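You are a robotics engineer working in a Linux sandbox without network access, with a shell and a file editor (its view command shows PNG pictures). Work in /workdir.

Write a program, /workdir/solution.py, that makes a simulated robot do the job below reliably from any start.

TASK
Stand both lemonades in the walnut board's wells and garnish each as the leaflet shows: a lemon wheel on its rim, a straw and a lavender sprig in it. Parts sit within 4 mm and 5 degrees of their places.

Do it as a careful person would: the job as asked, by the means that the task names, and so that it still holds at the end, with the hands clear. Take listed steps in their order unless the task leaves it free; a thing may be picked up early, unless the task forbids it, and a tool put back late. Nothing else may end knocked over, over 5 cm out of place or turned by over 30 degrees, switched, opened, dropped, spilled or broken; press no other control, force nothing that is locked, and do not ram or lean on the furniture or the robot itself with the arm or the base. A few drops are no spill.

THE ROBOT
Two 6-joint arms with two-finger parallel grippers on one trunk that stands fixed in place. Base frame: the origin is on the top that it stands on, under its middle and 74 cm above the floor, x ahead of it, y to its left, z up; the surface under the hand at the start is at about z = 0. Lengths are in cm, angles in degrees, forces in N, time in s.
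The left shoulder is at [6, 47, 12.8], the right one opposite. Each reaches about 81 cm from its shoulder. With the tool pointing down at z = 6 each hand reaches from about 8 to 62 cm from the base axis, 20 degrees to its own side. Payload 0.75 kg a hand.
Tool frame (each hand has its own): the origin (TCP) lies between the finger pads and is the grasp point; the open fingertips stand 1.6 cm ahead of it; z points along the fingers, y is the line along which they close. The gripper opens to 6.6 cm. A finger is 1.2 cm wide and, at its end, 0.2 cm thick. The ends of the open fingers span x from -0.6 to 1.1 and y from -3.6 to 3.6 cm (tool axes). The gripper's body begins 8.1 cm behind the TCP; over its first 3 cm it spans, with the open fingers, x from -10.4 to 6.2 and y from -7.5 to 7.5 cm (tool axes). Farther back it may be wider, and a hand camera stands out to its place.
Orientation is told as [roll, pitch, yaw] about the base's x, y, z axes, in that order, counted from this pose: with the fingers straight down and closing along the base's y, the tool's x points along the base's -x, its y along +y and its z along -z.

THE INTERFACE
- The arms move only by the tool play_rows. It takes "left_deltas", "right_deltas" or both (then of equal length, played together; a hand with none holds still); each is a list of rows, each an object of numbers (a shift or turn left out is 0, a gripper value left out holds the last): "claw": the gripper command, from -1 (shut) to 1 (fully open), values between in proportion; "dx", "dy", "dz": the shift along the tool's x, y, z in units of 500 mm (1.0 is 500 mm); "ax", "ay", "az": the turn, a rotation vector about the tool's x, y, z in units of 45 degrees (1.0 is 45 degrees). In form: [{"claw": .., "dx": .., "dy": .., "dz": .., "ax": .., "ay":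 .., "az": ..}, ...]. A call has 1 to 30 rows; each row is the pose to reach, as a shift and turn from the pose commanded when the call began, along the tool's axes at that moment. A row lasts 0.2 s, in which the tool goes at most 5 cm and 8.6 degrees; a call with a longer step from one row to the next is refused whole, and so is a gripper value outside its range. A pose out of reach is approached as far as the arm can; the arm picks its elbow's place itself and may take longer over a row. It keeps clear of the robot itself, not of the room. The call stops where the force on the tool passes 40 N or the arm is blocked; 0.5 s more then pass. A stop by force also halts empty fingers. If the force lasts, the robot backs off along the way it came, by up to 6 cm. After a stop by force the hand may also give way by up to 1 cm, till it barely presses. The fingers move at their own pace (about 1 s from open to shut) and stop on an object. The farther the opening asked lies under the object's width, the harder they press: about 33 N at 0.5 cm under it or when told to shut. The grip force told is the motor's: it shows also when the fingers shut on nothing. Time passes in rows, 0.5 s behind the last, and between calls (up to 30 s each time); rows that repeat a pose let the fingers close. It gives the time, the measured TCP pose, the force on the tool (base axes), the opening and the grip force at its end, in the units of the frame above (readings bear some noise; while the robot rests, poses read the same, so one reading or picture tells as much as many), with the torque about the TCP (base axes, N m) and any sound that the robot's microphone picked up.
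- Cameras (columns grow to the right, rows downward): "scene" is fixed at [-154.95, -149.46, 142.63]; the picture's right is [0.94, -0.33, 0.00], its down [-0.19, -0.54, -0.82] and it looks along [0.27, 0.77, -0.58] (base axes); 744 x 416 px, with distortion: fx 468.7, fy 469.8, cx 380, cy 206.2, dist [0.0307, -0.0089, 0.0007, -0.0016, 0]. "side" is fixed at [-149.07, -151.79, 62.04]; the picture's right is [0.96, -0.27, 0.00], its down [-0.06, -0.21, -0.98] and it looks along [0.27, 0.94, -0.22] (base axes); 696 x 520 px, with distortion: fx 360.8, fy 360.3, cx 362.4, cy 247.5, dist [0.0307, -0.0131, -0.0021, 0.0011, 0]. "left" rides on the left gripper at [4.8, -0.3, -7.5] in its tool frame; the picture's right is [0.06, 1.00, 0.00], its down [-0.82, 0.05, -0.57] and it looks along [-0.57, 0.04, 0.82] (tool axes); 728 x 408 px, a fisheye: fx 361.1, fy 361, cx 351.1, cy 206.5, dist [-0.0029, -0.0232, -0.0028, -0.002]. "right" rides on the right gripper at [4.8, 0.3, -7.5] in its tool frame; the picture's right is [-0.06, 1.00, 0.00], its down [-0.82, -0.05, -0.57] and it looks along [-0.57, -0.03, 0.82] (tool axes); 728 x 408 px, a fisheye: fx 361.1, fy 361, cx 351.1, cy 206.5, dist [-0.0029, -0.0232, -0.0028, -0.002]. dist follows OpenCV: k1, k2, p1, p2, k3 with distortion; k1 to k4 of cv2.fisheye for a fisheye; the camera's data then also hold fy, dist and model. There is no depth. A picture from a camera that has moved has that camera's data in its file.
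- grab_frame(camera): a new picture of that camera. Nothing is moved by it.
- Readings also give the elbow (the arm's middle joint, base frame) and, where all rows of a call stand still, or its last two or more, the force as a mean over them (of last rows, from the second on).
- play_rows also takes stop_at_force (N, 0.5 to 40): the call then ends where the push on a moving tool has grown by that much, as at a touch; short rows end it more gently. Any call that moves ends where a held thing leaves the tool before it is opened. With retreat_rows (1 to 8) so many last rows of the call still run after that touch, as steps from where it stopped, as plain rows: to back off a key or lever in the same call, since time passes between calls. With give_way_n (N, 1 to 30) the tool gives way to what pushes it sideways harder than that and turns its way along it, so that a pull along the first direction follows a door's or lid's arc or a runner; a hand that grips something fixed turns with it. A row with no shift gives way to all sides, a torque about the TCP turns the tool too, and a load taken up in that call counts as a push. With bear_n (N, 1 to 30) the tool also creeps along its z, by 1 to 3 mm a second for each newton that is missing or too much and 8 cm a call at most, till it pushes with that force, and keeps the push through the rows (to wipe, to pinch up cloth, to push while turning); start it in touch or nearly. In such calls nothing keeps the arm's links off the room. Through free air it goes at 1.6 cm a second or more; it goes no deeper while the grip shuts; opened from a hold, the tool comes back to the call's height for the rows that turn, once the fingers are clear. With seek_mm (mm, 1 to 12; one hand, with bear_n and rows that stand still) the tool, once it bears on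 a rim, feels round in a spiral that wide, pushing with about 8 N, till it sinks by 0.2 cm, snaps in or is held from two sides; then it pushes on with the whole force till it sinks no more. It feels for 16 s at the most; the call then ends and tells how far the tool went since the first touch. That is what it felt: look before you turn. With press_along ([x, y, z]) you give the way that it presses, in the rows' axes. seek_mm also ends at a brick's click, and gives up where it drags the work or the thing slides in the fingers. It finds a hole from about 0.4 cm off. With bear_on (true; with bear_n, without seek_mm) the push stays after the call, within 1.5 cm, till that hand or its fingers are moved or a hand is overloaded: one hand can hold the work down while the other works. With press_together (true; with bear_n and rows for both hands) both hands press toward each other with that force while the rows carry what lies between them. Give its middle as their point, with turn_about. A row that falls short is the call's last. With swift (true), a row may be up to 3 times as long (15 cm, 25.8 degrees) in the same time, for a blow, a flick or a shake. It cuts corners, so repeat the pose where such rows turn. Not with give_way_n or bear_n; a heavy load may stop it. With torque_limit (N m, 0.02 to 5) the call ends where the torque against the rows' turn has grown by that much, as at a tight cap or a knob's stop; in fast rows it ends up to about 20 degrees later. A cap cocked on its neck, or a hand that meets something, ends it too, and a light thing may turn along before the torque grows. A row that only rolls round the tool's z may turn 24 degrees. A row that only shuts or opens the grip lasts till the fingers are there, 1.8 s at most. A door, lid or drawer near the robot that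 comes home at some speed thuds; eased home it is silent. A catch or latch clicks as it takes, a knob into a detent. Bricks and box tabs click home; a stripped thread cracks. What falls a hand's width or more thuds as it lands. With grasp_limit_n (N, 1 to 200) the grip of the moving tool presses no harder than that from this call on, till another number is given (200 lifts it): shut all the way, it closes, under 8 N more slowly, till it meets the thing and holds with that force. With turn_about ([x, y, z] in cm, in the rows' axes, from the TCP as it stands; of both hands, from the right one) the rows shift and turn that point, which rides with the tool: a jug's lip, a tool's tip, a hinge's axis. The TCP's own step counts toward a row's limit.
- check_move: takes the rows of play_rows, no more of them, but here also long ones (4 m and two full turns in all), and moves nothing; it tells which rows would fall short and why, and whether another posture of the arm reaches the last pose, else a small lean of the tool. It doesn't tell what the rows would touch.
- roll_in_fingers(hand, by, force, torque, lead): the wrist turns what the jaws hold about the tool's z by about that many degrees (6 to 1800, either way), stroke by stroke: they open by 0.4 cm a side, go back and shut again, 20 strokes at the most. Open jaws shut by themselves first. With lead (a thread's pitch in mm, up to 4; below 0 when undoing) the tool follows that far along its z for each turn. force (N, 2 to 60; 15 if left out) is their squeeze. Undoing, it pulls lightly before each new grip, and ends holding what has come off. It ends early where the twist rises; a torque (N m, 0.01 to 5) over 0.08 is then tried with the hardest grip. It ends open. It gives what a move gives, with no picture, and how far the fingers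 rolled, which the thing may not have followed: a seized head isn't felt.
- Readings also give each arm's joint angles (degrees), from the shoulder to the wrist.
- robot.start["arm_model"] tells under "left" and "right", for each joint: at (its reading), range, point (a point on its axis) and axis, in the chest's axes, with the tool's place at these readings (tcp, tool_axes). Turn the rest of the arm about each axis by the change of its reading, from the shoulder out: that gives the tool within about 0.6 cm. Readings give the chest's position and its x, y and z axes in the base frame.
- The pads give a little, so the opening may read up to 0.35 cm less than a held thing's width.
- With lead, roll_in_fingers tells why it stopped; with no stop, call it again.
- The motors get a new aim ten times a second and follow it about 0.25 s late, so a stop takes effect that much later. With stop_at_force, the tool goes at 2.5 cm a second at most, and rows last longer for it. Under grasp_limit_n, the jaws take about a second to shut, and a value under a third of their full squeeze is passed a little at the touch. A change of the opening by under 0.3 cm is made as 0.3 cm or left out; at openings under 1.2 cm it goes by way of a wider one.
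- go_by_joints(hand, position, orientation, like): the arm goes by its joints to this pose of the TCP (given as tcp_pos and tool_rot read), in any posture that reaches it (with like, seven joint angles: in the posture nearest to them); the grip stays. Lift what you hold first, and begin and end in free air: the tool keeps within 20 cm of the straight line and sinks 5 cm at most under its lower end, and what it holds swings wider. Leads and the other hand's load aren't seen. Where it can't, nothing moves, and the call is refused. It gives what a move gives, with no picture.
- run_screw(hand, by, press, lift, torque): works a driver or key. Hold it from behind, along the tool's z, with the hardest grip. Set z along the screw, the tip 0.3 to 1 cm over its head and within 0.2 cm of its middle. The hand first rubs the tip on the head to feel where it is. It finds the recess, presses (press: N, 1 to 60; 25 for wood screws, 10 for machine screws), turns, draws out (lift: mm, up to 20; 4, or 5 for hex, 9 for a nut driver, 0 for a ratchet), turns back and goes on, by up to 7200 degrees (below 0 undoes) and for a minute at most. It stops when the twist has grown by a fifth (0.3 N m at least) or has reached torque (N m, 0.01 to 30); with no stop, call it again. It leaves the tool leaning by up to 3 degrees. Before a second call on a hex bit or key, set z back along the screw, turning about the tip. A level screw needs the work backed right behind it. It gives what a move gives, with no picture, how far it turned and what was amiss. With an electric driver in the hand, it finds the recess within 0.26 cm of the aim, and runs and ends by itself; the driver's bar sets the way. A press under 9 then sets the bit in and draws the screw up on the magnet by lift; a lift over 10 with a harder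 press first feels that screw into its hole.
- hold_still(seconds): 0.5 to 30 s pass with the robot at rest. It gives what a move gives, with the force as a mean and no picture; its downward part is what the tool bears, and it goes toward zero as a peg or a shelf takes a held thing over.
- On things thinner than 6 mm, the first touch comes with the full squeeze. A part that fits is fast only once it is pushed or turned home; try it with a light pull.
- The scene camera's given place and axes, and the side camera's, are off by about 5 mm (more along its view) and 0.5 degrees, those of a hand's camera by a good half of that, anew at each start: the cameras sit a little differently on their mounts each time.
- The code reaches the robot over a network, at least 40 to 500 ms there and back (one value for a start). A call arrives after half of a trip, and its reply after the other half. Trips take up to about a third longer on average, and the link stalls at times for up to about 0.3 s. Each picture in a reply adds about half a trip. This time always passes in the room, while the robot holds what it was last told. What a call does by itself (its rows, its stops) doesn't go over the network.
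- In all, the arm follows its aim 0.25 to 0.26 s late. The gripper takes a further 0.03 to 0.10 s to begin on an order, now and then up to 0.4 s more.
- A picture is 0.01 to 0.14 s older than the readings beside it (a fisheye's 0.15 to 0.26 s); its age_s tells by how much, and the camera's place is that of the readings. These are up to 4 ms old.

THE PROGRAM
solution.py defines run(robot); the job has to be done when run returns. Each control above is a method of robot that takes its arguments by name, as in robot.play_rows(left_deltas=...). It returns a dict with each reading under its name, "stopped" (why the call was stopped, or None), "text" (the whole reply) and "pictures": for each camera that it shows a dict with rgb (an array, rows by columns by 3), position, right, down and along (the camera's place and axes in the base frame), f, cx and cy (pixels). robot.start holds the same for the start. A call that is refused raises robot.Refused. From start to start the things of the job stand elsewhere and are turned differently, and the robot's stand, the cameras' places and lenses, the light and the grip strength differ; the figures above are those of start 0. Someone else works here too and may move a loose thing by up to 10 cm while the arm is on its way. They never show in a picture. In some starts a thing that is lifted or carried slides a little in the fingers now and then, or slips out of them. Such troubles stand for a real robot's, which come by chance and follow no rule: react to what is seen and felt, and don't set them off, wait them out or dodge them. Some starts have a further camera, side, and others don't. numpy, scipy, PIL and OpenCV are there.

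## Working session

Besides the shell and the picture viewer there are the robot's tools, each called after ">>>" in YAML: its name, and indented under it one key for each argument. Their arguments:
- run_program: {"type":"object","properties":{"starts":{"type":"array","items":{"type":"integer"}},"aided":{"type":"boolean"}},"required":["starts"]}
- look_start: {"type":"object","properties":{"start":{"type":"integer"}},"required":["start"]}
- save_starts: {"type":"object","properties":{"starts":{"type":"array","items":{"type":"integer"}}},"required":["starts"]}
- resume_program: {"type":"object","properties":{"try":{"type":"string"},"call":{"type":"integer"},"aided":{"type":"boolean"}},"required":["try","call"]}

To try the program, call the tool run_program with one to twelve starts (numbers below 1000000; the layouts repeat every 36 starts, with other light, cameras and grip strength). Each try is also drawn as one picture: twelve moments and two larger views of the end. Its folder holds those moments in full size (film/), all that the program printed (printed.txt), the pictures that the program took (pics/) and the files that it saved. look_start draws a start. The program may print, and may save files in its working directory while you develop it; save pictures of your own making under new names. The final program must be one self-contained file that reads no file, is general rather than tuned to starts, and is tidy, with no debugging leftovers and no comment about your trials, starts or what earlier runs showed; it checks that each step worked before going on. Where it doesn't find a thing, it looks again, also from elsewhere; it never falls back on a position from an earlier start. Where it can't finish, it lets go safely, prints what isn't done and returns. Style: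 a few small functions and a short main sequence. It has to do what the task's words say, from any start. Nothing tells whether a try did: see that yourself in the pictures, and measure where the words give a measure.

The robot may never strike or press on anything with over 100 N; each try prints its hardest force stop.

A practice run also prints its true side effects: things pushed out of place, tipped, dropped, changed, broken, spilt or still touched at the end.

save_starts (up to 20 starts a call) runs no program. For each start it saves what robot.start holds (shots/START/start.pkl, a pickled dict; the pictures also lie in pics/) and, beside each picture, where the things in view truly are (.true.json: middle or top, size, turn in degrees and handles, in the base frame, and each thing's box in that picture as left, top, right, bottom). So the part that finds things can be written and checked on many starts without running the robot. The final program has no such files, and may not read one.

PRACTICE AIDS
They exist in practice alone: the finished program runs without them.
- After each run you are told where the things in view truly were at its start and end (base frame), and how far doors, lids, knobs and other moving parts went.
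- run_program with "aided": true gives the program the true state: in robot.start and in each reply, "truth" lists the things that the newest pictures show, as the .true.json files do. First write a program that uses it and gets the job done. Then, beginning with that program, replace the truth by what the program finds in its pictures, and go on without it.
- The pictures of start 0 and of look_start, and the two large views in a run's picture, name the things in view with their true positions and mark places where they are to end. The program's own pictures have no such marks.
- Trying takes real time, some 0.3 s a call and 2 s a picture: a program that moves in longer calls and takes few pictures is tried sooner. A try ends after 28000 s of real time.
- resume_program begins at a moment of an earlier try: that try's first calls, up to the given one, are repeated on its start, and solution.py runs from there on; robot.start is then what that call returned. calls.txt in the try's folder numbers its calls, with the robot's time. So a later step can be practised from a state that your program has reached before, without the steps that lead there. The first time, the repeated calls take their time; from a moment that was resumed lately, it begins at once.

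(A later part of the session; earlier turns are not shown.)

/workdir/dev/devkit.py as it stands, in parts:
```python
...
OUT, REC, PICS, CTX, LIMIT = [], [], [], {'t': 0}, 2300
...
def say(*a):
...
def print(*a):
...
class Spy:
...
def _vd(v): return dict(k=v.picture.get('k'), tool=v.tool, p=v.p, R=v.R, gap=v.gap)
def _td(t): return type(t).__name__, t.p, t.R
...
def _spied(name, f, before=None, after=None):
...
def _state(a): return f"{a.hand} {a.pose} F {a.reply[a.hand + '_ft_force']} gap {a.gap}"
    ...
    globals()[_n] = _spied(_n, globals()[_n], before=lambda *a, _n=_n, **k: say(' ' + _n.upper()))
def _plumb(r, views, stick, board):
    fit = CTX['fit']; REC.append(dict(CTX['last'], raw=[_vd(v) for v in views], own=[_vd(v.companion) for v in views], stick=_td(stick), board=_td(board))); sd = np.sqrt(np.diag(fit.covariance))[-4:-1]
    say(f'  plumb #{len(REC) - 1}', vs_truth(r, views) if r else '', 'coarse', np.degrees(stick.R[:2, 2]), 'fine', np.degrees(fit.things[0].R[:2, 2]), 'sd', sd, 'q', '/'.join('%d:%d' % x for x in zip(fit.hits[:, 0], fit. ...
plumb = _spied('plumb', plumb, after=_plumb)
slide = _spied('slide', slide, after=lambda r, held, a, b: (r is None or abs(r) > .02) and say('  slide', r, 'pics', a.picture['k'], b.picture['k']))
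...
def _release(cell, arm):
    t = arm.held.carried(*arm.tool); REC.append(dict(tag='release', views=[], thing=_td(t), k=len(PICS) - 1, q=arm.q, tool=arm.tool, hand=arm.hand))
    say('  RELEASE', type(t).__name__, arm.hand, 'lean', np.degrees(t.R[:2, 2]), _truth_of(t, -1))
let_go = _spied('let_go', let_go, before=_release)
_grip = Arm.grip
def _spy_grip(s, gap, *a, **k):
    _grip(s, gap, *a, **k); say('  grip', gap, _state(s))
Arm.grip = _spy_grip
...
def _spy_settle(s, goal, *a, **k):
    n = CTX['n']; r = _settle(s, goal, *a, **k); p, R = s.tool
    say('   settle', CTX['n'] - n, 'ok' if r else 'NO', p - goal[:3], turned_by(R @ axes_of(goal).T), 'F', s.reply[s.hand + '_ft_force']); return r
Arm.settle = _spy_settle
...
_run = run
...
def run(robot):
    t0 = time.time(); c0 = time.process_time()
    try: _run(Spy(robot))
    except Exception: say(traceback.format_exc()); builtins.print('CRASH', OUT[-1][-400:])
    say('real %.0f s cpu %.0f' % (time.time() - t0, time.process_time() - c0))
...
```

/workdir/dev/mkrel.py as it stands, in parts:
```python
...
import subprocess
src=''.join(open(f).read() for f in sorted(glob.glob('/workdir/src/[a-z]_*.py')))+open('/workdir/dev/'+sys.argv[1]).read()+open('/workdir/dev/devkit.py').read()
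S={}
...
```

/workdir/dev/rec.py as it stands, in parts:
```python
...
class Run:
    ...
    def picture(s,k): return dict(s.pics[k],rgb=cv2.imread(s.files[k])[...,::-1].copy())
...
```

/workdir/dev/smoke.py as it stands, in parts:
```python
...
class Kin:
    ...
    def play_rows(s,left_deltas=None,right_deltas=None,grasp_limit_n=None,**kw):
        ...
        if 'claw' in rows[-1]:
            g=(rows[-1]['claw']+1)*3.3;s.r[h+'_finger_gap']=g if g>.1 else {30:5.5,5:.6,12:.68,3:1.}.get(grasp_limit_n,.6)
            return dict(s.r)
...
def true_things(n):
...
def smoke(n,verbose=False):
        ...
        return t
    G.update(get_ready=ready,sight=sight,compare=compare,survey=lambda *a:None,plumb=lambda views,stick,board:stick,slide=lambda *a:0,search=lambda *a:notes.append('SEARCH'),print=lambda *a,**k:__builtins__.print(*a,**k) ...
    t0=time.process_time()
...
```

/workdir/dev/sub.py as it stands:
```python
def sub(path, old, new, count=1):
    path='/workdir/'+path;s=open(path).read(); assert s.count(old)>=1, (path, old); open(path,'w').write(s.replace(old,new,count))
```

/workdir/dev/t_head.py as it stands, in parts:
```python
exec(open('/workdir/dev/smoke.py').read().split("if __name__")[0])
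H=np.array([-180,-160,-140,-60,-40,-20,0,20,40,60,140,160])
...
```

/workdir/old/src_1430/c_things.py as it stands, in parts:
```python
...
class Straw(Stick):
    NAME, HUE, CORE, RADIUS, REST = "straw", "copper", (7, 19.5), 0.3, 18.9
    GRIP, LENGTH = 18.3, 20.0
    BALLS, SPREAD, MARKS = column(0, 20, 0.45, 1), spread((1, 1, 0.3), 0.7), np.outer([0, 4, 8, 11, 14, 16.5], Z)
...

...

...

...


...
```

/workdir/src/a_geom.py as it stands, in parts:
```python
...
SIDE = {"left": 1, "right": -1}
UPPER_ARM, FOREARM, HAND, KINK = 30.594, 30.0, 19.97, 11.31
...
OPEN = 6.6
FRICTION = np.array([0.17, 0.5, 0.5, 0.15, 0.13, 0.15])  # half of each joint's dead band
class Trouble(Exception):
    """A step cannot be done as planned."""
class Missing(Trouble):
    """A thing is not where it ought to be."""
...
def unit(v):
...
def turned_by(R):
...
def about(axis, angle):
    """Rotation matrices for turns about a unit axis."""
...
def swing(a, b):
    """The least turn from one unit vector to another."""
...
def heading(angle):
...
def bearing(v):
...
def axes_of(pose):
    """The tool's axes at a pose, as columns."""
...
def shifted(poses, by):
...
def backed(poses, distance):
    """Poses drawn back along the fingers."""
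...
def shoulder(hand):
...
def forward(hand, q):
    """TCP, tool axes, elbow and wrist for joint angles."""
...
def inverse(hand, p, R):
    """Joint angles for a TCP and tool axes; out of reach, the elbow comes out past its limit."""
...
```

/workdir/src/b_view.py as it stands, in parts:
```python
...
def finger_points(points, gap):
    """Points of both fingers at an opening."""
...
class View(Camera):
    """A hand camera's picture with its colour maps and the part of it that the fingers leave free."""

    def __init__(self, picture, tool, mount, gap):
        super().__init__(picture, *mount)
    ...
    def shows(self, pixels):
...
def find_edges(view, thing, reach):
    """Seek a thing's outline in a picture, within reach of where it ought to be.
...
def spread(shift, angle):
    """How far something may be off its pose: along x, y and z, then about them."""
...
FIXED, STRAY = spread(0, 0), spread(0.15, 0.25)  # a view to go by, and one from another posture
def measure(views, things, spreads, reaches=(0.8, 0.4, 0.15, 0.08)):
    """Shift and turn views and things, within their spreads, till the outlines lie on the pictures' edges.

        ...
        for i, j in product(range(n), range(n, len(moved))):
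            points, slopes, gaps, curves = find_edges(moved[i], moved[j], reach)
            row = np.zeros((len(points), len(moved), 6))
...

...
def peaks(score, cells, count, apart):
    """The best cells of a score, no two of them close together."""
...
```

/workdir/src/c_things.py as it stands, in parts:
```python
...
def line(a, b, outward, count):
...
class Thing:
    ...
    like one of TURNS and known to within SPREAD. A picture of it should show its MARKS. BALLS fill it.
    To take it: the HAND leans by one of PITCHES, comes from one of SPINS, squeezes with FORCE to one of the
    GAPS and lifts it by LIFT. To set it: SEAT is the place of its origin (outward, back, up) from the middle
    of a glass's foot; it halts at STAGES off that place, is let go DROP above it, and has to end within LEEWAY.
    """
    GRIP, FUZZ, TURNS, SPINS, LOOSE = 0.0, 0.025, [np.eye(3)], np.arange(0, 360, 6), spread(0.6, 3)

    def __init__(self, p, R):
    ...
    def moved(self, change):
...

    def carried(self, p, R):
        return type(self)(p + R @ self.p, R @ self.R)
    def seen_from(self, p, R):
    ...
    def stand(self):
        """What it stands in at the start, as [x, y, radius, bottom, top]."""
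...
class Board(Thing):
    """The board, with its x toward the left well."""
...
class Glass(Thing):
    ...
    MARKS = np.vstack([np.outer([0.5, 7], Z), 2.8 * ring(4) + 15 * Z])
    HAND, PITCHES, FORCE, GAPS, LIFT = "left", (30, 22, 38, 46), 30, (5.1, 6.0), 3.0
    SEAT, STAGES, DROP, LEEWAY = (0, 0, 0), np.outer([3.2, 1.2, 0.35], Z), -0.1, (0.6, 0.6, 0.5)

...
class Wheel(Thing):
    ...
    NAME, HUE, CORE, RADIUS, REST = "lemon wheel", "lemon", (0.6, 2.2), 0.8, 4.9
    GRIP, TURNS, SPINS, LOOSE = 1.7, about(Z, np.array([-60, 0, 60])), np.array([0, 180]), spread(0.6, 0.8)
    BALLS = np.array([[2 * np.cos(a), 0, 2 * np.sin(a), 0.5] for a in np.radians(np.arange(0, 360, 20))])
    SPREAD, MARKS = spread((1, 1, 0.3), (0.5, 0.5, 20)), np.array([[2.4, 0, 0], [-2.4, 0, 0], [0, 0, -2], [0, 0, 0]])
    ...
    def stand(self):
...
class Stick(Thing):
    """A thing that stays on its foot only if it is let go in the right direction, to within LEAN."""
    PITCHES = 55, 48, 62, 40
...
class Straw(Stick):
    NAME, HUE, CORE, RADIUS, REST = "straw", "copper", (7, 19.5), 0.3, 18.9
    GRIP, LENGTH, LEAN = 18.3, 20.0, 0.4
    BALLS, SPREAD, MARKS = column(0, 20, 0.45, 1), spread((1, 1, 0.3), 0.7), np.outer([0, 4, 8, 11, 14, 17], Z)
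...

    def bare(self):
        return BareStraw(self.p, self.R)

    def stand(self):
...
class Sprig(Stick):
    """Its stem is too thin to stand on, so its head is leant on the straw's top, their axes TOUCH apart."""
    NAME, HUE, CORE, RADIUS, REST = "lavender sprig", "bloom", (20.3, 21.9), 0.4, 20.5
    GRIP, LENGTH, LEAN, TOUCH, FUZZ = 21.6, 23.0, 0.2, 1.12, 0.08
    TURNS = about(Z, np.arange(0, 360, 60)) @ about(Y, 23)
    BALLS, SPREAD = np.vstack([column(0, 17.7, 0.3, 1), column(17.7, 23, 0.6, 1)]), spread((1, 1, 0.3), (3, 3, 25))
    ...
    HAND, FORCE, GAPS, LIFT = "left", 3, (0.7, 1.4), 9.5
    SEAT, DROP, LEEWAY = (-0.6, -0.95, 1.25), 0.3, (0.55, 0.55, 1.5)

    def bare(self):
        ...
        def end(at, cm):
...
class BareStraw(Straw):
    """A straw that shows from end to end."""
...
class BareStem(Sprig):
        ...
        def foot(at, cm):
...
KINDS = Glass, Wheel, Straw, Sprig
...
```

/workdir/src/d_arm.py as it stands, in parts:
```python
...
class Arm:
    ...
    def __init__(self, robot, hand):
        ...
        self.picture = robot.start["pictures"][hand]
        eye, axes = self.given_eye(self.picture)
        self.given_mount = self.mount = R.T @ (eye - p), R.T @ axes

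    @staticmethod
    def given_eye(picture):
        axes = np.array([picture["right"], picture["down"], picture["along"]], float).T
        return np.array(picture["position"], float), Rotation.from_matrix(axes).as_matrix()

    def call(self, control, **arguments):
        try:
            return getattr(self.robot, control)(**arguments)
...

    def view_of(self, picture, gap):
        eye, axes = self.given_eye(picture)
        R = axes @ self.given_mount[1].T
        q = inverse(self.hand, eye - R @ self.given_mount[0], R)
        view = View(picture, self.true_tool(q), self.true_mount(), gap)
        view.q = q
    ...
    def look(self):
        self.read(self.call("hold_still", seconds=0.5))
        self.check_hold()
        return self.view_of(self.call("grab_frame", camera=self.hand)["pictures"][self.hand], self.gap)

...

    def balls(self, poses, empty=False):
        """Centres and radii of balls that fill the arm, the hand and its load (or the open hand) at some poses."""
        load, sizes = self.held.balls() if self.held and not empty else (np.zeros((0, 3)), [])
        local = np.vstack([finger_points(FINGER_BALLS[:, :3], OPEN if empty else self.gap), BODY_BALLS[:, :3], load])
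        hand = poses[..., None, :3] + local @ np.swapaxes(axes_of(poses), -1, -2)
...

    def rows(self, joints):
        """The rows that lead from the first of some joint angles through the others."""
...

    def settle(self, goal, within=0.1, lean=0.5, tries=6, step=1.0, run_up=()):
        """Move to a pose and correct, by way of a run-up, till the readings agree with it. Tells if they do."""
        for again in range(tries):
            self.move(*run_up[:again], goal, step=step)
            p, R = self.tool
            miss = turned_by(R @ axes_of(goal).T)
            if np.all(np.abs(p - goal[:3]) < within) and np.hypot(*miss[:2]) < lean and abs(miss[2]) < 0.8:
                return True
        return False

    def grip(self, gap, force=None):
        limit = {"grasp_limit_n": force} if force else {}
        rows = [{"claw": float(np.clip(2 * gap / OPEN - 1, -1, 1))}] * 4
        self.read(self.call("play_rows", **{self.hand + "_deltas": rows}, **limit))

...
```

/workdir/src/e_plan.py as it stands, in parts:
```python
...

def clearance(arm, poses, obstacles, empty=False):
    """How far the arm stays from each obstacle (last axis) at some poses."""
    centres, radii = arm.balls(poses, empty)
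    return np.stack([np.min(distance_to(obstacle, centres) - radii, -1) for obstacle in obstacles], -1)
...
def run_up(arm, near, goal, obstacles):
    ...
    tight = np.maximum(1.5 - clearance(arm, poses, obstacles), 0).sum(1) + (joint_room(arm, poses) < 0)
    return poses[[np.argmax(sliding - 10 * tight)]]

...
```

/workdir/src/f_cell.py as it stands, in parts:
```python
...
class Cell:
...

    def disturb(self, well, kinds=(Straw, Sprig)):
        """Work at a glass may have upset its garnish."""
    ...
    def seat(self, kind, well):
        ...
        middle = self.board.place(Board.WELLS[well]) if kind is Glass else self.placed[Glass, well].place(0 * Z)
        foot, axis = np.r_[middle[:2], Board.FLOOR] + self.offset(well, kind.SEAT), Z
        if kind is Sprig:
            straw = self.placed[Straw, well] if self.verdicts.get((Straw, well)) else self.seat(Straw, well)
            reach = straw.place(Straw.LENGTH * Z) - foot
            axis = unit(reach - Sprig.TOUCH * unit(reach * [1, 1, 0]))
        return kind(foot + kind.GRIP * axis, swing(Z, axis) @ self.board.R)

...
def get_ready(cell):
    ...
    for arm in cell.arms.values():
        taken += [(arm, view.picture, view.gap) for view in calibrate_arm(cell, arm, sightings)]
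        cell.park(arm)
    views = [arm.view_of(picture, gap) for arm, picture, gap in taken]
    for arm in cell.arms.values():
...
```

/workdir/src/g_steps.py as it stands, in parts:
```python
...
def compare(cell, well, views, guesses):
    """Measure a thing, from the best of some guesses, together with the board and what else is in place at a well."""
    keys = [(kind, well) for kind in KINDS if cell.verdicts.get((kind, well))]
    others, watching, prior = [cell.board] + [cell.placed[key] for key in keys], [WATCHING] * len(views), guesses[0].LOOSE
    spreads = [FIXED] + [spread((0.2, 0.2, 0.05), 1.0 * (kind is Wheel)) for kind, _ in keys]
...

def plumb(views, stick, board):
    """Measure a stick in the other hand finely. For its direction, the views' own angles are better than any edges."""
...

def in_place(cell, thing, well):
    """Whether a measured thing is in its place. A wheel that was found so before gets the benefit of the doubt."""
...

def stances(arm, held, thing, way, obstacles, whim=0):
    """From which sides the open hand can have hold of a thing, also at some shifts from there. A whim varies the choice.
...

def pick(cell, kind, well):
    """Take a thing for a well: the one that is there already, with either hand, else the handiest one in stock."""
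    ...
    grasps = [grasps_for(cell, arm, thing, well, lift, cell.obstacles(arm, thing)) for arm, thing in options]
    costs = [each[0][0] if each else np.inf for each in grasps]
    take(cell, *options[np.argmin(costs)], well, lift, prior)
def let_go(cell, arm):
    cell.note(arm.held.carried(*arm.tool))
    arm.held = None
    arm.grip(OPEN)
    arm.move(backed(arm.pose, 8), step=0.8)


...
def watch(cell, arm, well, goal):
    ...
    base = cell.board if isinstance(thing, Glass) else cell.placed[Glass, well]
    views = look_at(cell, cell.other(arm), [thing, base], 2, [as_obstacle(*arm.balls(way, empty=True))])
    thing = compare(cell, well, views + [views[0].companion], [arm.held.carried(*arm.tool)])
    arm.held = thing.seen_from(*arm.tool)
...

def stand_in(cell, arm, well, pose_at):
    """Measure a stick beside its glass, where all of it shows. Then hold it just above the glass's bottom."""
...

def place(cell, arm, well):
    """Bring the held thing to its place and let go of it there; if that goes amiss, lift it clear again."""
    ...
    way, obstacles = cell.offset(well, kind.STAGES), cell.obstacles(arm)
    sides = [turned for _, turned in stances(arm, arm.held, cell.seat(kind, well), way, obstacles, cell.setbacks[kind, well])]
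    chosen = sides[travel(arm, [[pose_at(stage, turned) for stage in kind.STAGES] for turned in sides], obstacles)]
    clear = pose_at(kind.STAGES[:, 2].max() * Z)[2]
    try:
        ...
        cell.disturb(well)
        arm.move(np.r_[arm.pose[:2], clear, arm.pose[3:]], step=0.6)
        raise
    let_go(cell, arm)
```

```bash
cd /workdir; cat > /tmp/ed.py <<'E'
exec(open('/workdir/dev/sub.py').read())
# ---- views from the readings, shared aims, openings
sub('src/d_arm.py','''        eye, axes = self.given_eye(self.picture)
        self.given_mount = self.mount = R.T @ (eye - p), R.T @ axes

    @staticmethod
    def given_eye(picture):
        axes = np.array([picture["right"], picture["down"], picture["along"]], float).T
        return np.array(picture["position"], float), Rotation.from_matrix(axes).as_matrix()
''','''        axes = Rotation.from_matrix(np.array([self.picture[name] for name in ("right", "down", "along")], float).T)
        self.given_mount = self.mount = R.T @ (self.picture["position"] - p), R.T @ axes.as_matrix()
''')
sub('src/d_arm.py','''    def view_of(self, picture, gap):
        eye, axes = self.given_eye(picture)
        R = axes @ self.given_mount[1].T
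        q = inverse(self.hand, eye - R @ self.given_mount[0], R)
        view''','''    def view_of(self, picture, q, gap):
        view''')
sub('src/d_arm.py','["pictures"][self.hand], self.gap)','["pictures"][self.hand], self.q, self.gap)')
sub('src/f_cell.py','''        taken += [(arm, view.picture, view.gap) for view in calibrate_arm(cell, arm, sightings)]''','''        taken += [(arm, view) for view in calibrate_arm(cell, arm, sightings)]''')
sub('src/f_cell.py','''[arm.view_of(picture, gap) for arm, picture, gap in taken]''','''[arm.view_of(view.picture, view.q, view.gap) for arm, view in taken]''')
sub('src/d_arm.py','''    def balls(self, poses, empty=False):
        """Centres and radii of balls that fill the arm, the hand and its load (or the open hand) at some poses."""
        load, sizes = self.held.balls() if self.held and not empty else (np.zeros((0, 3)), [])
        local = np.vstack([finger_points(FINGER_BALLS[:, :3], OPEN if empty else self.gap), BODY_BALLS[:, :3], load])''','''    def balls(self, poses, opened=0):
        """Centres and radii of balls that fill the arm, the hand and its load (or the hand opened so wide) at some poses."""
        load, sizes = self.held.balls() if self.held and not opened else (np.zeros((0, 3)), [])
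        local = np.vstack([finger_points(FINGER_BALLS[:, :3], opened or self.gap), BODY_BALLS[:, :3], load])''')
s=open('/workdir/src/d_arm.py').read()
a=s.index('    def rows(self, joints):');b=s.index('        self.check_hold()\n        if self.reply["stopped"]')
s=s[:a]+'''    def rows(self, poses):
        """The rows through some poses. Each joint is led by its sag and its friction's dead band, and eased at the end."""
        slack, last, aims = self.slack, self.q, [self.q + FRICTION * self.slack]
        for q in self.joints(poses):
            slack, last = np.clip(slack + (q - last) / 0.05, -1, 1), q
            aims.append(q + FRICTION * slack)
        aims = np.array(aims + [aims[-1], last])
        elbow, wrist = forward(self.hand, aims)[2:]
        aims[:, 1] -= 0.02 * np.linalg.norm((wrist - shoulder(self.hand))[:, :2], axis=1)
        aims[:, 2] -= 0.017 * np.linalg.norm((wrist - elbow)[:, :2], axis=1)
        p, R = forward(self.hand, aims)[:2]
        rows = np.c_[(p[1:] - p[0]) @ R[0] / 50, turned_by(R[0].T @ R[1:]) / 45]
        return {self.hand + "_deltas": [dict(zip(("dx", "dy", "dz", "ax", "ay", "az"), row)) for row in rows.tolist()]}

    def can_follow(self, corners):
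        """Whether the robot keeps clear of itself on a way."""
        poses = polyline([self.pose, *corners], 1, 2)
        poses = poses[np.unique(np.linspace(1, len(poses) - 1, 28).astype(int))]
        return "meet the robot" not in self.call("check_move", **self.rows(poses))["text"]

    def play(self, poses):
        self.read(self.call("play_rows", **self.rows(poses)))
        self.slack = np.clip(0.4 * (self.joints(poses[-1]) - self.q) / FRICTION, -1, 1)
'''+s[b:]
open('/workdir/src/d_arm.py','w').write(s)
sub('src/d_arm.py','''    def settle(self, goal, within=0.1, lean=0.5, tries=6, step=1.0, run_up=()):
        """Move to a pose and correct, by way of a run-up, till the readings agree with it. Tells if they do."""
        for again in range(tries):
            self.move(*run_up[:again], goal, step=step)
            p, R = self.tool
            miss = turned_by(R @ axes_of(goal).T)
            if np.all(np.abs(p - goal[:3]) < within) and np.hypot(*miss[:2]) < lean and abs(miss[2]) < 0.8:
                return True
        return False

    def grip(self, gap, force=None):
        limit = {"grasp_limit_n": force} if force else {}
        rows = [{"claw": float(np.clip(2 * gap / OPEN - 1, -1, 1))}] * 4
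        self.read(''','''    def settle(self, goal, within=0.1, tries=6, step=1.0):
        """Move to a pose and correct till the readings agree with it."""
        for _ in range(tries):
            self.move(goal, step=step)
            p, R = self.tool
            miss = turned_by(R @ axes_of(goal).T)
            if np.all(np.abs(p - goal[:3]) < within) and np.hypot(*miss[:2]) < 0.5 and abs(miss[2]) < 0.8:
                return

    def grip(self, *gaps, force=None):
        """Bring the fingers to one opening after another."""
        limit = {"grasp_limit_n": force} if force else {}
        rows = [{"claw": float(np.clip(2 * gap / OPEN - 1, -1, 1))} for gap in gaps for _ in range(4)]
        self.read(''')
sub('src/e_plan.py','''def clearance(arm, poses, obstacles, empty=False):''','''def clearance(arm, poses, obstacles, opened=0):''')
sub('src/e_plan.py','arm.balls(poses, empty)','arm.balls(poses, opened)')
sub('src/e_plan.py','    return poses[[np.argmax(sliding - 10 * tight)]]','    return poses[np.argmax(sliding - 10 * tight)]')
# ---- measure: lag of a held thing
sub('src/b_view.py','''    """A hand camera's picture with its colour maps and the part of it that the fingers leave free."""
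''','''    """A hand camera's picture with its colour maps and the part of it that the fingers leave free."""
    lag = np.zeros(6)  # how far the thing to be measured was off its present pose when the picture was taken
''')
sub('src/b_view.py','find_edges(moved[i], moved[j], reach)','find_edges(moved[i], moved[j].moved(moved[i].lag * (j == n)), reach)')
# ---- things
sub('src/c_things.py','''    To take it: the HAND leans by one of PITCHES, comes from one of SPINS, squeezes with FORCE to one of the
    GAPS and lifts it by LIFT. To set it: SEAT is the place of its origin (outward, back, up) from the middle
    of a glass's foot; it halts at STAGES off that place, is let go DROP above it, and has to end within LEEWAY.
    """
    GRIP, FUZZ, TURNS, SPINS, LOOSE = 0.0, 0.025, [np.eye(3)], np.arange(0, 360, 6), spread(0.6, 3)
''','''    To take it: the HAND, opened WIDE, leans by one of PITCHES and TILTS, comes from one of SPINS, squeezes with
    FORCE to one of the GAPS and lifts it by LIFT; it may slide down by SLIDES. To set it: SEAT is the place of its
    origin (outward, back, up) from the middle of a glass's foot; the hand comes from one of SIDES, halts at STAGES
    off that place and lets go DROP above it; it has to end within LEEWAY.
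    """
    GRIP, FUZZ, TURNS, LOOSE = 0.0, 0.025, [np.eye(3)], spread(0.6, 3)
    WIDE, TILTS, SLIDES = 3.0, [0], [0]
    SPINS = SIDES = np.arange(0, 360, 6)
''')
sub('src/c_things.py','''    def carried(self, p, R):''','''    def slid(self, up):
        return type(self)(self.p + up * self.R[:, 2], self.R)

    def carried(self, p, R):''')
sub('src/c_things.py','''    HAND, PITCHES, FORCE, GAPS, LIFT = "left", (30, 22, 38, 46), 30, (5.1, 6.0), 3.0
    SEAT, STAGES, DROP, LEEWAY = (0, 0, 0), np.outer([3.2, 1.2, 0.35], Z), -0.1, (0.6, 0.6, 0.5)''','''    HAND, WIDE, PITCHES, FORCE, GAPS, LIFT, SLIDES = "left", OPEN, (30, 22, 38, 46), 40, (5.1, 6.0), 4.5, (0, 1.3, 2.6)
    SEAT, STAGES, DROP, LEEWAY = (0, 0, 0), np.outer([4.6, 1.2, 0.35], Z), -0.1, (0.6, 0.6, 0.5)''')
sub('src/c_things.py','''    GRIP, TURNS, SPINS, LOOSE = 1.7, about(Z, np.array([-60, 0, 60])), np.array([0, 180]), spread(0.6, 0.8)
''','''    GRIP, TURNS, TILTS, LOOSE = 1.7, about(Z, np.array([-60, 0, 60])), (0, -8, 8, -15, 15), spread(0.6, 0.8)
    SPINS = SIDES = np.array([0, 180])
''')
sub('src/c_things.py','''only if it is let go in the right direction, to within LEAN."""''','''only if it is let go just so; keeps tells if foot and top are near enough."""''')
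sub('src/c_things.py','GRIP, LENGTH, LEAN = 18.3, 20.0, 0.4','GRIP, LENGTH = 18.3, 20.0')
sub('src/c_things.py','''    def bare(self):
        return BareStraw(self.p, self.R)
''','''    @staticmethod
    def keeps(foot, top):
        return np.all(np.abs(top) < (0.1, 0.1, 0.14)) and np.hypot(*(top - foot)[:2]) < 0.14

    def bare(self):
        return BareStraw(self.p, self.R)
''')
sub('src/c_things.py','''    """Its stem is too thin to stand on, so its head is leant on the straw's top, their axes TOUCH apart."""''','''    """Its stem is too thin to stand on, so its head is leant on the straw's top, their axes TOUCH apart.

    It rolls off unless foot, head and straw are in line. The fingers open along that line, so as not to upset it.
    """''')
sub('src/c_things.py','''GRIP, LENGTH, LEAN, TOUCH, FUZZ = 21.6, 23.0, 0.2, 1.12, 0.08
    TURNS = about(Z, np.arange(0, 360, 60)) @ about(Y, 23)''','''GRIP, LENGTH, TOUCH, FUZZ = 21.6, 23.0, 1.08, 0.08
    TURNS, SIDES = about(Z, np.arange(0, 360, 60)) @ about(Y, 23), np.array([0, 180])''')
sub('src/c_things.py','''    SEAT, DROP, LEEWAY = (-0.6, -0.95, 1.25), 0.3, (0.55, 0.55, 1.5)
''','''    SEAT, DROP, LEEWAY = (-0.6, -0.95, 1.2), 0.27, (0.55, 0.55, 1.5)

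    @staticmethod
    def keeps(foot, top):
        return np.all(np.abs(top) < (0.14, 0.08, 0.12)) and abs(foot[1]) < 0.15 and abs(1.5 * top[0] - foot[0]) < 0.03
''')
sub('src/f_cell.py','''        foot, axis = np.r_[middle[:2], Board.FLOOR] + self.offset(well, kind.SEAT), Z
        if kind is Sprig:''','''        foot, R = np.r_[middle[:2], Board.FLOOR] + self.offset(well, kind.SEAT), self.board.R
        if kind is Sprig:''')
sub('src/f_cell.py','''            axis = unit(reach - Sprig.TOUCH * unit(reach * [1, 1, 0]))
        return kind(foot + kind.GRIP * axis, swing(Z, axis) @ self.board.R)''','''            R = swing(Z, unit(reach - Sprig.TOUCH * unit(reach * [1, 1, 0]))) @ about(Z, bearing(reach) + 90)
        return kind(foot + kind.GRIP * R[:, 2], R)''')
# ---- steps
s=open('/workdir/src/g_steps.py').read()
a=s.index('def plumb(');b=s.index('def in_place(')
s=s[:a]+'''def plumb(cell, views, stick):
    """Measure a stick in the other hand finely. The straws that stand already show what is upright."""
    own, count, straws = views[0].companion, len(views), cell.sound(Straw)
    held = stick.seen_from(*own.tool)
    for view in views:
        then = held.slid(-slide(held, view.companion, own)).carried(*view.companion.tool)
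        view.lag = np.r_[then.p - stick.p, turned_by(then.R @ stick.R.T)]
    spreads = [spread(0.2, 1)] + [spread((0.2, 0.2, 0.1), 0)] * len(straws)
    fit = measure(views, [stick.bare(), *straws.values(), cell.board], [WATCHING] * count + spreads + [FIXED], (0.6, 0.4, 0.25, 0.12))
    fit = measure(fit.views, fit.things[:-1], [spread(0.1, 0.3)] * count + spreads, (0.3, 0.15, 0.08, 0.05))
    if np.sqrt(np.diag(fit.covariance)[6 * count + 3:][:2]).max() > 0.35:
        raise Trouble(f"the {stick.NAME} is not clearly seen beside its glass")
    cell.placed.update(zip(straws, fit.things[1:]))
    return type(stick)(fit.things[0].p, fit.things[0].R)


'''+s[b:]
a=s.index('def stances(');b=s.index('def pick(')
s=s[:a]+'''def stances(arm, held, thing, spins, way, obstacles, whim=0):
    """From which sides the open hand can have hold of a thing, also at some shifts from there. A whim varies the choice.

    Gives a few that differ, the best first: how badly each goes, and the thing turned to suit.
    How near the hand may come to the first obstacle, the robot's own body, is left to the robot.
    """
    R = thing.R @ about(Z, spins)
    poses = hand_pose(arm, held, thing.p, R)
    sweep = np.array([backed(poses, back) for back in (0, 2, 5, 9)] +
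                     [shifted(poses, by * [1, 1, share]) for by in way for share in (0.3, 0.6, 1)])
    clear, room = clearance(arm, sweep, obstacles, thing.WIDE).min(0), joint_room(arm, sweep).min(0)
    cost = np.sum(np.maximum(3 - clear, 0) ** 2, -1) + 0.02 * np.maximum(15 - room, 0) ** 2
    cost += 1e-4 * np.sum(arm.joints(poses)[:, 3::2] ** 2, -1) + min(whim, 2) * RANDOM.random(len(cost))
    score = (clear[:, 1:].min(-1) > 0) * (room > 1) / (1 + cost)
    best = [int(i) for _, _, i in peaks(score, np.c_[heading(spins)[:, :2], range(len(R))], 3, 0.5)]
    return [(cost[i], type(thing)(thing.p, R[i])) for i in best]


def grasps_for(cell, arm, thing, well, lift, obstacles):
    """Grasps for both taking a thing and setting it, the best first.

    Each has the thing turned to suit, and the thing in tool axes before (met) and after (held) the pads have righted it.
    """
    kind, grasps = type(thing), []
    for pitch in kind.PITCHES:
        held = kind(PINCH, axes_of(np.array([0, 0, 0, 0, pitch, 0.0])).T)
        setting = stances(arm, held, cell.seat(kind, well), kind.SIDES, cell.offset(well, kind.STAGES), obstacles)
        for (second, _), tilt in product(setting[:1], kind.TILTS):
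            met = kind(PINCH, held.R @ about(X, tilt))
            for first, turned in stances(arm, met, thing, kind.SPINS, [lift * thing.R[:, 2]], obstacles, cell.setbacks[kind, well]):
                cost = first + second + 0.05 * abs(pitch - kind.PITCHES[0]) + 0.15 * abs(tilt)
                grasps.append(SimpleNamespace(cost=cost, turned=turned, met=met, held=held))
    return sorted(grasps, key=lambda grasp: grasp.cost)


def close_in(arm, met, thing, views, prior):
    """Bring the open fingers round a thing, measuring it anew on the way, and grip it."""
    for back in (4.5, 2, 0):
        views = [arm.look()] + views
        thing = sight(views, thing, prior)
        goal = backed(hand_pose(arm, met, thing.p, thing.R), back)
        arm.settle(goal, 0.25 if back else 0.1, tries=4)
        if np.linalg.norm(arm.tool[0] - goal[:3]) > 0.6:
            raise Trouble(f"something keeps the fingers from the {thing.NAME}")
    arm.grip(0, force=thing.FORCE)
    if not thing.GAPS[0] < arm.gap < thing.GAPS[1]:
        raise Missing(f"the fingers have missed the {thing.NAME}")
    return thing


def take(cell, arm, known, well, lift, prior):
    """Look at a thing, grip it so that it can be set at a well, and lift it."""
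    arm.grip(OPEN)
    views = look_at(cell, arm, [known])
    thing = sight(views, known, prior)
    arm.grip(thing.WIDE)
    grasps, spare = grasps_for(cell, arm, thing, well, lift, cell.obstacles(arm, known)), SIDE[arm.hand] * Y
    poses = [hand_pose(arm, grasp.met, thing.p, grasp.turned.R) for grasp in grasps]
    ways = [[backed(pose, 9), *shifted(np.array([backed(pose, 9), pose, shifted(pose, lift * thing.R[:, 2])]), spare)]
            for pose in poses]
    grasp, start = grasps[travel(arm, ways, cell.obstacles(arm))], arm.pose
    try:
        thing = close_in(arm, grasp.met, grasp.turned, views, prior)
    except Trouble:
        arm.grip(thing.WIDE)
        arm.move(start, step=1)
        raise
    cell.forget(known)
    arm.held, arm.origin = grasp.held, (shifted(arm.pose, lift * thing.R[:, 2]), arm.pose)
    arm.move(arm.origin[0], step=0.6)


'''+s[b:]
a=s.index('def stand_in(');b=s.index('def place(')
s=s[:a]+'''def poise(cell, arm, well, near, goal):
    """Take one run-up after another, till the held stick comes to rest so that it will stay when it is let go."""
    kind, obstacles = type(arm.held), cell.obstacles(arm)
    seat = cell.seat(kind, well).moved(np.r_[kind.DROP * Z, 0, 0, 0])
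    ends, way = np.outer([0, Straw.LENGTH], Z), [goal]
    for _ in range(40):
        if kind.keeps(*(arm.held.carried(*arm.tool).place(ends) - seat.place(ends)) @ seat.R):
            return len(way) == 1
        arm.move(*way, step=0.7)
        way = [run_up(arm, near, goal, obstacles), goal]
    raise Trouble(f"the arm does not come to rest with the {kind.NAME} at its place")


def stand_in(cell, arm, well, pose_at):
    """Measure a stick beside its glass, where all of it shows. Then hold it just above the glass's bottom."""
    kind, (_, beside, high, over, low) = type(arm.held), arm.held.STAGES
    arm.settle(pose_at(beside), 0.2)
    neighbours = [thing for (_, at), thing in cell.sound(Glass, Straw).items() if at == well]
    views = look_at(cell, cell.other(arm), [arm.held.carried(*arm.tool).bare(), *neighbours], 6)
    before = views[0].companion
    stick = compare(cell, well, views + [before], [arm.held.carried(*arm.tool)])
    arm.held = plumb(cell, views, stick).seen_from(*arm.tool)
    cell.park(cell.other(arm))
    arm.move(pose_at(high), step=1.2)
    arm.settle(pose_at(over), 0.15, tries=3)
    arm.settle(pose_at(low), 0.15, tries=3, step=0.6)
    for _ in range(8):
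        after = arm.look()
        slid = slide(arm.held, before, after)
        if abs(slid) > 0.05:
            arm.held, before = arm.held.slid(slid), after
        if poise(cell, arm, well, pose_at(low), pose_at(kind.DROP * Z)):
            return
    raise Trouble(f"the {kind.NAME} does not keep still in the fingers")


'''+s[b:]
open('/workdir/src/g_steps.py','w').write(s)
sub('src/g_steps.py','''    costs = [each[0][0] if each''','''    costs = [each[0].cost if each''')
sub('src/g_steps.py','''    cell.note(arm.held.carried(*arm.tool))
    arm.held = None
    arm.grip(OPEN)
    arm.move(backed(arm.pose, 8), step=0.8)
''','''    """Open the fingers little by little, and draw them back."""
    thing, arm.held = arm.held.carried(*arm.tool), None
    cell.note(thing)
    arm.grip(*(arm.gap + 0.42 * np.arange(1, 4)), thing.WIDE)
    arm.move(backed(arm.pose, 8), step=0.8)
    arm.grip(OPEN)
''')
sub('src/g_steps.py','''[as_obstacle(*arm.balls(way, empty=True))])
    thing = compare(cell, well, views + [views[0].companion], [arm.held.carried(*arm.tool)])''','''[as_obstacle(*arm.balls(way, OPEN))])
    guesses = [arm.held.slid(-down).carried(*arm.tool) for down in thing.SLIDES]
    thing = compare(cell, well, views + [views[0].companion], guesses)''')
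sub('src/g_steps.py','''    sides = [turned for _, turned in stances(arm, arm.held, cell.seat(kind, well), way, obstacles, cell.setbacks[kind, well])]
    chosen = sides[travel(arm, [[pose_at(stage, turned) for stage in kind.STAGES] for turned in sides], obstacles)]
''','''    sides = stances(arm, arm.held, cell.seat(kind, well), kind.SIDES, way, obstacles, cell.setbacks[kind, well])
    _, chosen = sides[travel(arm, [[pose_at(stage, turned) for stage in kind.STAGES] for _, turned in sides], obstacles)]
''')
sub('src/g_steps.py','''        arm.move(np.r_[arm.pose[:2], clear, arm.pose[3:]], step=0.6)
''','''        aside = shifted(arm.pose, cell.offset(well, kind.STAGES[-1]))
        arm.move(aside, np.r_[aside[:2], max(clear, aside[2]), aside[3:]], step=0.6)
''')
sub('src/g_steps.py','''    keys = [(kind, well) for kind in KINDS if cell.verdicts.get((kind, well))]
''','''    keys = [key for key in cell.sound(*KINDS) if key[1] == well]
''')
sub('src/f_cell.py','''    def disturb(self''','''    def sound(self, *kinds):
        """The parts of some kinds that are known to be in place, by kind and well."""
        return {key: self.placed[key] for key in product(kinds, (LEFT_WELL, RIGHT_WELL)) if self.verdicts.get(key)}

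    def disturb(self''')
E
python3 /tmp/ed.py; grep -n "given_eye\|view_of\|empty" -r src dev/*.py | cut -c1-150; cat dev/lib.py | head -20
```

```text
src/f_cell.py:128:    views = [arm.view_of(view.picture, view.q, view.gap) for arm, view in taken]
src/d_arm.py:70:    def view_of(self, picture, q, gap):
src/d_arm.py:78:        return self.view_of(self.call("grab_frame", camera=self.hand)["pictures"][self.hand], self.q, self.gap)
dev/ba_match.py:10:        p=r.picture(k);v=arms[p['hand']].view_of(p,gaps.get(k,6.6))
dev/data.py:12:        fit_mount(a,[a.view_of(p,6.6) for p in pics[a.hand][:6]])
dev/data.py:14:            v=a.view_of(p,6.6);n=sum(s[0] is a for s in S)
dev/data.py:20:    return arms,board,[a.view_of(p,6.6) for a in arms for p in pics[a.hand]]
dev/data.py:31:        yield name,start,arms,Board(p,R),[a.view_of(p,6.6) for a in arms for p in pics[a.hand]]
dev/lab1.py:11:        way = np.vstack([np.linspace(arm.pose, pose_at(0 * Z), 4), [backed(pose_at(0 * Z), 8)]]); off = [as_obstacle(*arm.balls(way, em
dev/t_body.py:10:            eye,axes=Arm.given_eye(p);gm=R.ready['cal'][p['hand']][2];A=axes@gm[1].T;P=eye-A@gm[0];return pose_of(p['hand'],P,A),inve
import glob,pickle,sys,time,os,json
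for f in sorted(glob.glob('/workdir/src/[a-z]_*.py')): exec(compile(open(f).read(),f,'exec'))
np.set_printoptions(precision=2,suppress=True,linewidth=200)
class Fake:
    def __init__(s,start): s.start=start
KEY={'walnut': 'board', 'slim': 'glass', 'slit': 'wheel', 'copper': 'straw', 'cut': 'sprig', 'white': 'vase', 'bamboo': 'holder', 'steel': 'dish'}
```

```bash
cd /workdir; cat > /tmp/ed.py <<'E'
exec(open('/workdir/dev/sub.py').read())
sub('src/c_things.py','''only if it is let go just so; keeps tells if foot and top are near enough."""''','''only if it is let go just so. Its risk weighs how far foot and top are off."""''')
sub('src/c_things.py','''    def keeps(foot, top):
        return np.all(np.abs(top) < (0.1, 0.1, 0.14)) and np.hypot(*(top - foot)[:2]) < 0.14''','''    def risk(foot, top):
        return max(*np.abs(top) / (0.1, 0.1, 0.14), np.hypot(*(top - foot)[:2]) / 0.14)''')
sub('src/c_things.py','''    def keeps(foot, top):
        return np.all(np.abs(top) < (0.14, 0.08, 0.12)) and abs(foot[1]) < 0.15 and abs(1.5 * top[0] - foot[0]) < 0.03''','''    def risk(foot, top):
        return max(*np.abs(top) / (0.14, 0.08, 0.12), abs(foot[1]) / 0.15, abs(1.5 * top[0] - foot[0]) / 0.03)''')
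s=open('/workdir/src/g_steps.py').read()
a=s.index('def poise(');b=s.index('def stand_in(')
s=s[:a]+'''def risk_of(cell, arm, well):
    """Above 1, the held stick may not stay in its place if it is let go now."""
    stick, seat, ends = arm.held.carried(*arm.tool), cell.seat(type(arm.held), well), np.outer([0, Straw.LENGTH], Z)
    return stick.risk(*(stick.place(ends) - seat.place(ends) - stick.DROP * Z) @ seat.R)


'''+s[b:]
a=s.index('    for _ in range(8):\n        after');b=s.index('def place(')
s=s[:a]+'''    for tries in range(40):
        goal = pose_at(kind.DROP * Z)
        arm.move(run_up(arm, pose_at(low), goal, cell.obstacles(arm)), goal, step=0.7)
        if risk_of(cell, arm, well) < 1 + tries / 40:
            after = arm.look()
            slid = slide(arm.held, before, after)
            if abs(slid) > 0.05:
                arm.held, before = arm.held.slid(slid), after
            if risk_of(cell, arm, well) < 1.4 + tries / 40:
                return
    raise Trouble(f"the arm does not come to rest with the {kind.NAME} at its place")


'''+s[b:]
open('/workdir/src/g_steps.py','w').write(s)
sub('src/g_steps.py','''    arm.settle(pose_at(over), 0.15, tries=3)
    arm.settle(pose_at(low), 0.15, tries=3, step=0.6)
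''','''    arm.settle(pose_at(over), 0.15, tries=3)
    arm.settle(pose_at(low), 0.15, tries=2, step=0.6)
''')
sub('dev/smoke.py','plumb=lambda views,stick,board:stick','plumb=lambda cell,views,stick:stick')
sub('dev/smoke.py','{30:5.5,','{40:5.5,')
sub('dev/devkit.py','''def _plumb(r, views, stick, board):
    fit = CTX['fit']; REC.append(dict(CTX['last'], raw=[_vd(v) for v in views], own=[_vd(v.companion) for v in views], stick=_td(stick), board=_td(board))); sd = np.sqrt(np.diag(fit.covariance))[-4:-1]''','''def _plumb(r, cell, views, stick):
    fit = CTX['fit']; REC.append(dict(CTX['last'], raw=[_vd(v) for v in views], own=[_vd(v.companion) for v in views], stick=_td(stick), board=_td(cell.board), lags=[v.lag for v in views])); sd = np.sqrt(np.diag(fit.covariance))[6 * len(fit.views) + 2:][:3]''')
sub('dev/devkit.py','''zip(fit.hits[:, 0], fit.shown[:, 0])))
plumb''','''zip(fit.hits[:, 0], fit.shown[:, 0])), fit.hits[:, 1:].T.tolist())
plumb''')
sub('dev/devkit.py','''def _spy_grip(s, gap, *a, **k):
    _grip(s, gap, *a, **k); say('  grip', gap, _state(s))''','''def _spy_grip(s, *gaps, **k):
    _grip(s, *gaps, **k)
    if gaps[0] == 0 or len(gaps) > 1: say('  grip', gaps[-1], _state(s), 'N', s.reply[s.hand + '_gripper_force'])''')
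sub('dev/devkit.py',''''ok' if r else 'NO', p - goal''','''p - goal''')
sub('dev/devkit.py','''q=arm.q, tool=arm.tool, hand=arm.hand))''','''q=arm.q, tool=arm.tool, hand=arm.hand, call=CTX['n'], placed={(k.__name__, w): _td(x) for (k, w), x in cell.placed.items()}, gap=arm.gap, N=arm.reply[arm.hand + '_gripper_force'], bias=CTX.get('bias')))''')
sub('dev/devkit.py','''let_go = _spied(''','''risk_of = _spied('risk', risk_of, after=lambda r, *a: CTX.setdefault('risks', []).append(round(float(r), 1)))
stand_in = _spied('stand_in', stand_in, before=lambda *a: CTX.update(risks=[]), after=lambda *a: say('  risks', CTX['risks']))
let_go = _spied(''')
sub('dev/devkit.py','''    try: _run(Spy(robot))
''','''    try:
        _run(Spy(robot)); say('JOB END')
        if 'extra' in globals(): extra(CTX['cell'])
''')
E
python3 /tmp/ed.py
cat > dev/lab8.py <<'E'


_seat = Cell.seat
def _biased(cell, kind, well):
    seat = _seat(cell, kind, well)
    if kind is Sprig and CTX.get('bias'):
        seat = seat.moved(np.r_[0, 0, 0, seat.R[:, 1] * np.degrees(CTX['bias'] / 20)])
    return seat
Cell.seat = _biased


def extra(cell):
    rnd = np.random.default_rng(int(CTX['t'] * 10))
    while CTX['t'] < LIMIT - 200:
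        well = rnd.integers(2); CTX['bias'] = float(rnd.uniform(-.16, .16)); cell.setbacks.clear(); say('EXTRA', well, CTX['bias'])
        if len(cell.sound(Glass, Straw)) < 4 or (Sprig, well) not in cell.placed: return
        cell.verdicts[Sprig, well] = False
        for _ in range(4):
            if not open_parts(cell): break
            kind, w = open_parts(cell)[0]; placing = any(a.held for a in cell.arms.values()) and (kind, w) not in cell.placed
            trouble = attempt(advance, cell, kind, w)
            if trouble: attempt(recover, cell, kind, trouble)
            elif placing: CTX['bias'] = float(rnd.uniform(-.16, .16))
E
time python3 dev/smoke.py 1 15 & time python3 dev/smoke.py 31 26; wait
```

```text
1 | placed 8 ok 8 setbacks 0 t 942 calls 633 pics 180 cpu 49 | straw w1 z20.9 apart 30 dist [25, 25] elev [18, 14] [1.0, 1.0] | lemon  w1 z17.1 apart 29 dist [28, 25] elev [13, 8] [1.0, 1.0] | straw w1 z20.3 apart 33 dist [24, 22] elev [7, 1] [1.0, 1.0] | lavend w1 z23.6 apart 32 dist [25, 23] elev [0, -6] [1.0, 1.0]
31 | placed 8 ok 8 setbacks 0 t 960 calls 634 pics 180 cpu 58 | lemon  w0 z17.1 apart 29 dist [15, 14] elev [7, 14] [1.0, 1.0] | straw w1 z20.9 apart 13 dist [19, 19] elev [3, 1] [0.8, 0.8]
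15 | placed 8 ok 8 setbacks 0 t 999 calls 644 pics 180 cpu 51 | straw w0 z20.9 apart 27 dist [16, 22] elev [-8, -6] [0.8, 1.0] | lavend w0 z24.2 apart 14 dist [17, 23] elev [-12, -6] [1.0, 1.0]
26 | placed 8 ok 8 setbacks 0 t 907 calls 629 pics 180 cpu 53 | glass w1 z12.2 apart 19 dist [19, 23] elev [18, 8] [1.0, 1.0] | glass w0 z12.2 apart 29 dist [30, 30] elev [16, 20] [1.0, 1.0] | straw w0 z20.9 apart 32 dist [15, 27] elev [10, 10] [1.0, 1.0]
real	1m41.226s
user	1m38.950s
sys	0m1.428s

real	1m53.788s
user	3m29.684s
sys	0m3.136s
```

```bash
cd /workdir; python3 - <<'E'
s=open('dev/lab8.py').read()
s=s[:s.index('def extra')]+'''def extra(cell):
    rnd = np.random.default_rng(int(CTX['t'] * 10)); cell.setbacks.clear()
    while CTX['t'] < LIMIT - 60:
        if not open_parts(cell):
            if len(cell.sound(*KINDS)) < 8 or CTX['t'] > LIMIT - 200: return
            cell.setbacks.clear(); well = int(rnd.integers(2)); cell.verdicts[Sprig, well] = False; say('EXTRA', well)
        kind, well = open_parts(cell)[0]
        if any(type(a.held) is Sprig for a in cell.arms.values()): CTX['bias'] = float(rnd.uniform(-.18, .18))
        trouble = attempt(advance, cell, kind, well)
        if trouble: cell.setbacks[kind, well] += 1; attempt(recover, cell, kind, trouble)
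'''
open('dev/lab8.py','w').write(s)
E
cat > dev/t_side.py <<'E'
exec(open('/workdir/dev/smoke.py').read().split("if __name__")[0])
for n in range(36):
    rob=Kin(pickle.load(open(f'/workdir/shots/{n}/start.pkl','rb')));cell=rob.cell=Cell(rob);cell.board,things=true_things(n);cell.stands=[t.stand()[None] for t in things]
    for h,a in cell.arms.items(): a.q=a.joints(np.array([19,38*SIDE[h],33,-50*SIDE[h],10,0.]))
    for k,w in PARTS[:6]: cell.placed[k,w]=cell.seat(k,w);cell.verdicts[k,w]=True
    s='%2d %s %4.0f'%(n,cell.board.p[:2],bearing(cell.board.R[:,0]))
    for w in (1,0):
      for h,arm in cell.arms.items():
        c=[]
        for pitch in Sprig.PITCHES:
            held=Sprig(PINCH,axes_of(np.array([0,0,0,0,pitch,0.])).T)
            st=stances(arm,held,cell.seat(Sprig,w),Sprig.SIDES,cell.offset(w,Sprig.STAGES),cell.obstacles(arm));c.append('%2.0f'%st[0][0] if st else ' -')
        s+=' | %s%d '%(h[0],w)+' '.join(c)
      cell.placed[Sprig,w]=cell.seat(Sprig,w)
    print(s)
E
python3 dev/t_side.py
```

```text
 0 [20.1 -0.5]   86 | l1  6  4 13  4 | r1  6  4  -  4 | l0  5  4  6  4 | r0  -  -  -  7
 1 [15.5 -6.9]   90 | l1  8  7  -  - | r1  5  4  8  4 | l0  6  4  -  4 | r0  -  -  -  7
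 2 [16.9 -1.2]   94 | l1  9  4  -  4 | r1  5  4  7  4 | l0  7  4  -  4 | r0  -  -  -  7
 3 [18.   4.5]   87 | l1  7  4 14  4 | r1  6  4  -  4 | l0  5  4  6  4 | r0  -  -  -  -
 4 [16.5  2.7]   76 | l1  7  4 12  4 | r1  -  5  -  4 | l0  5  5  5  4 | r0  -  -  -  -
 5 [19.  -1.5]  106 | l1  -  4  -  5 | r1  5  5  5  4 | l0  -  5  -  4 | r0  -  -  -  7
 6 [16.3  2.4]   90 | l1  8  4  -  4 | r1  6  4  -  4 | l0  6  4  -  4 | r0  -  -  -  9
 7 [16.   1.9]  103 | l1  -  5  -  4 | r1  5  4  5  4 | l0  -  4  -  4 | r0  -  -  -  9
 8 [23.8  0.3]  113 | l1  -  4  -  4 | r1  5  5  5  5 | l0  -  5  -  4 | r0  -  -  -  -
 9 [17.1 -1.3]   78 | l1  6  4 12  5 | r1  -  4  -  4 | l0  5  5  5  4 | r0  -  -  -  7
10 [16.5  0.6]   66 | l1  7  5 12  4 | r1  7  4  -  4 | l0  5  5  5  5 | r0  -  -  -  7
11 [19.7  0. ]   86 | l1  6  4 13  4 | r1  6  4  -  4 | l0  5  4  6  4 | r0  -  -  -  7
12 [17.1  1.6]   90 | l1  8  4  -  4 | r1  6  4  -  4 | l0  6  4  9  4 | r0  -  -  -  7
13 [25.   1.6]   89 | l1  6  4 12  4 | r1  5  4  6  4 | l0  5  4  5  4 | r0  -  -  -  -
14 [16.7  4.3]   83 | l1  7  4 13  4 | r1  -  4  -  4 | l0  5  4  5  4 | r0  -  -  -  -
15 [16.4 -4. ]  102 | l1  -  4  -  - | r1  5  5  5  4 | l0  -  5  -  4 | r0  -  -  -  7
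16 [18.1  0.2]   82 | l1  6  4 13  4 | r1  8  4  -  4 | l0  5  4  5  4 | r0  -  -  -  7
17 [17.5  3.2]   96 | l1  9  4  -  4 | r1  5  4  6  4 | l0  7  4  -  4 | r0  -  -  -  -
18 [19.9 -1.1]   89 | l1  7  4 14  5 | r1  5  4  7  4 | l0  5  4  7  4 | r0  -  -  -  7
19 [15.2  1. ]  102 | l1  -  5  -  4 | r1  5  4  5  4 | l0  -  5  -  4 | r0  -  -  -  7
20 [14.  -3.1]   94 | l1  -  4  -  7 | r1  5  4  8  4 | l0  -  4  -  4 | r0  -  -  -  7
21 [16.9 -0.9]   88 | l1  7  4  -  4 | r1  6  4  -  4 | l0  5  4  8  4 | r0  -  -  -  7
22 [18.5 -0.9]   71 | l1  7  4 12  7 | r1  -  4  -  4 | l0  5  5  5  4 | r0  -  -  -  7
23 [20.3 -1.4]   78 | l1  6  4 12  - | r1  -  4  -  4 | l0  5  5  5  4 | r0  -  -  -  7
24 [17.8 -1.1]   94 | l1  9  4  -  4 | r1  5  4  6  4 | l0  7  4  -  4 | r0  -  -  -  7
25 [23.2  1.2]   87 | l1  6  4 12  4 | r1  5  4  7  4 | l0  5  4  5  4 | r0  -  -  -  -
26 [24.1 -0.6]  120 | l1  9  4  -  - | r1  5  5  5  7 | l0  7  4  -  4 | r0  -  -  -  -
27 [15.2 -5.1]   85 | l1  7  4 15  - | r1  7  4  -  4 | l0  5  4  8  4 | r0  -  -  -  7
28 [16.6  2.9]   88 | l1  7  4  -  4 | r1  7  4  -  4 | l0  5  4  7  4 | r0  -  -  -  -
29 [17.   2.3]   98 | l1  -  4  -  4 | r1  5  4  6  4 | l0  -  4  -  4 | r0  -  -  -  -
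30 [21.5 -1.9]  103 | l1  -  4  -  - | r1  5  5  5  4 | l0  -  4  -  4 | r0  -  -  -  7
31 [21.2 -9.5]   79 | l1  -  - 11  - | r1  6  4  -  4 | l0  5  -  5  - | r0  -  -  -  7
32 [16.8  0.1]   72 | l1  7  4 12  4 | r1  -  4  -  4 | l0  5  5  5  4 | r0  -  -  -  7
33 [19.   2.9]   87 | l1  7  4 14  4 | r1  6  4  -  4 | l0  5  4  6  4 | r0  -  -  -  -
34 [21.8  0.8]   88 | l1  6  4 13  4 | r1  5  4  7  4 | l0  5  4  6  4 | r0  -  -  -  9
35 [15.5  0.1]   94 | l1  9  4  -  4 | r1  5  4  8  4 | l0  8  4  -  4 | r0  -  -  -  7
```

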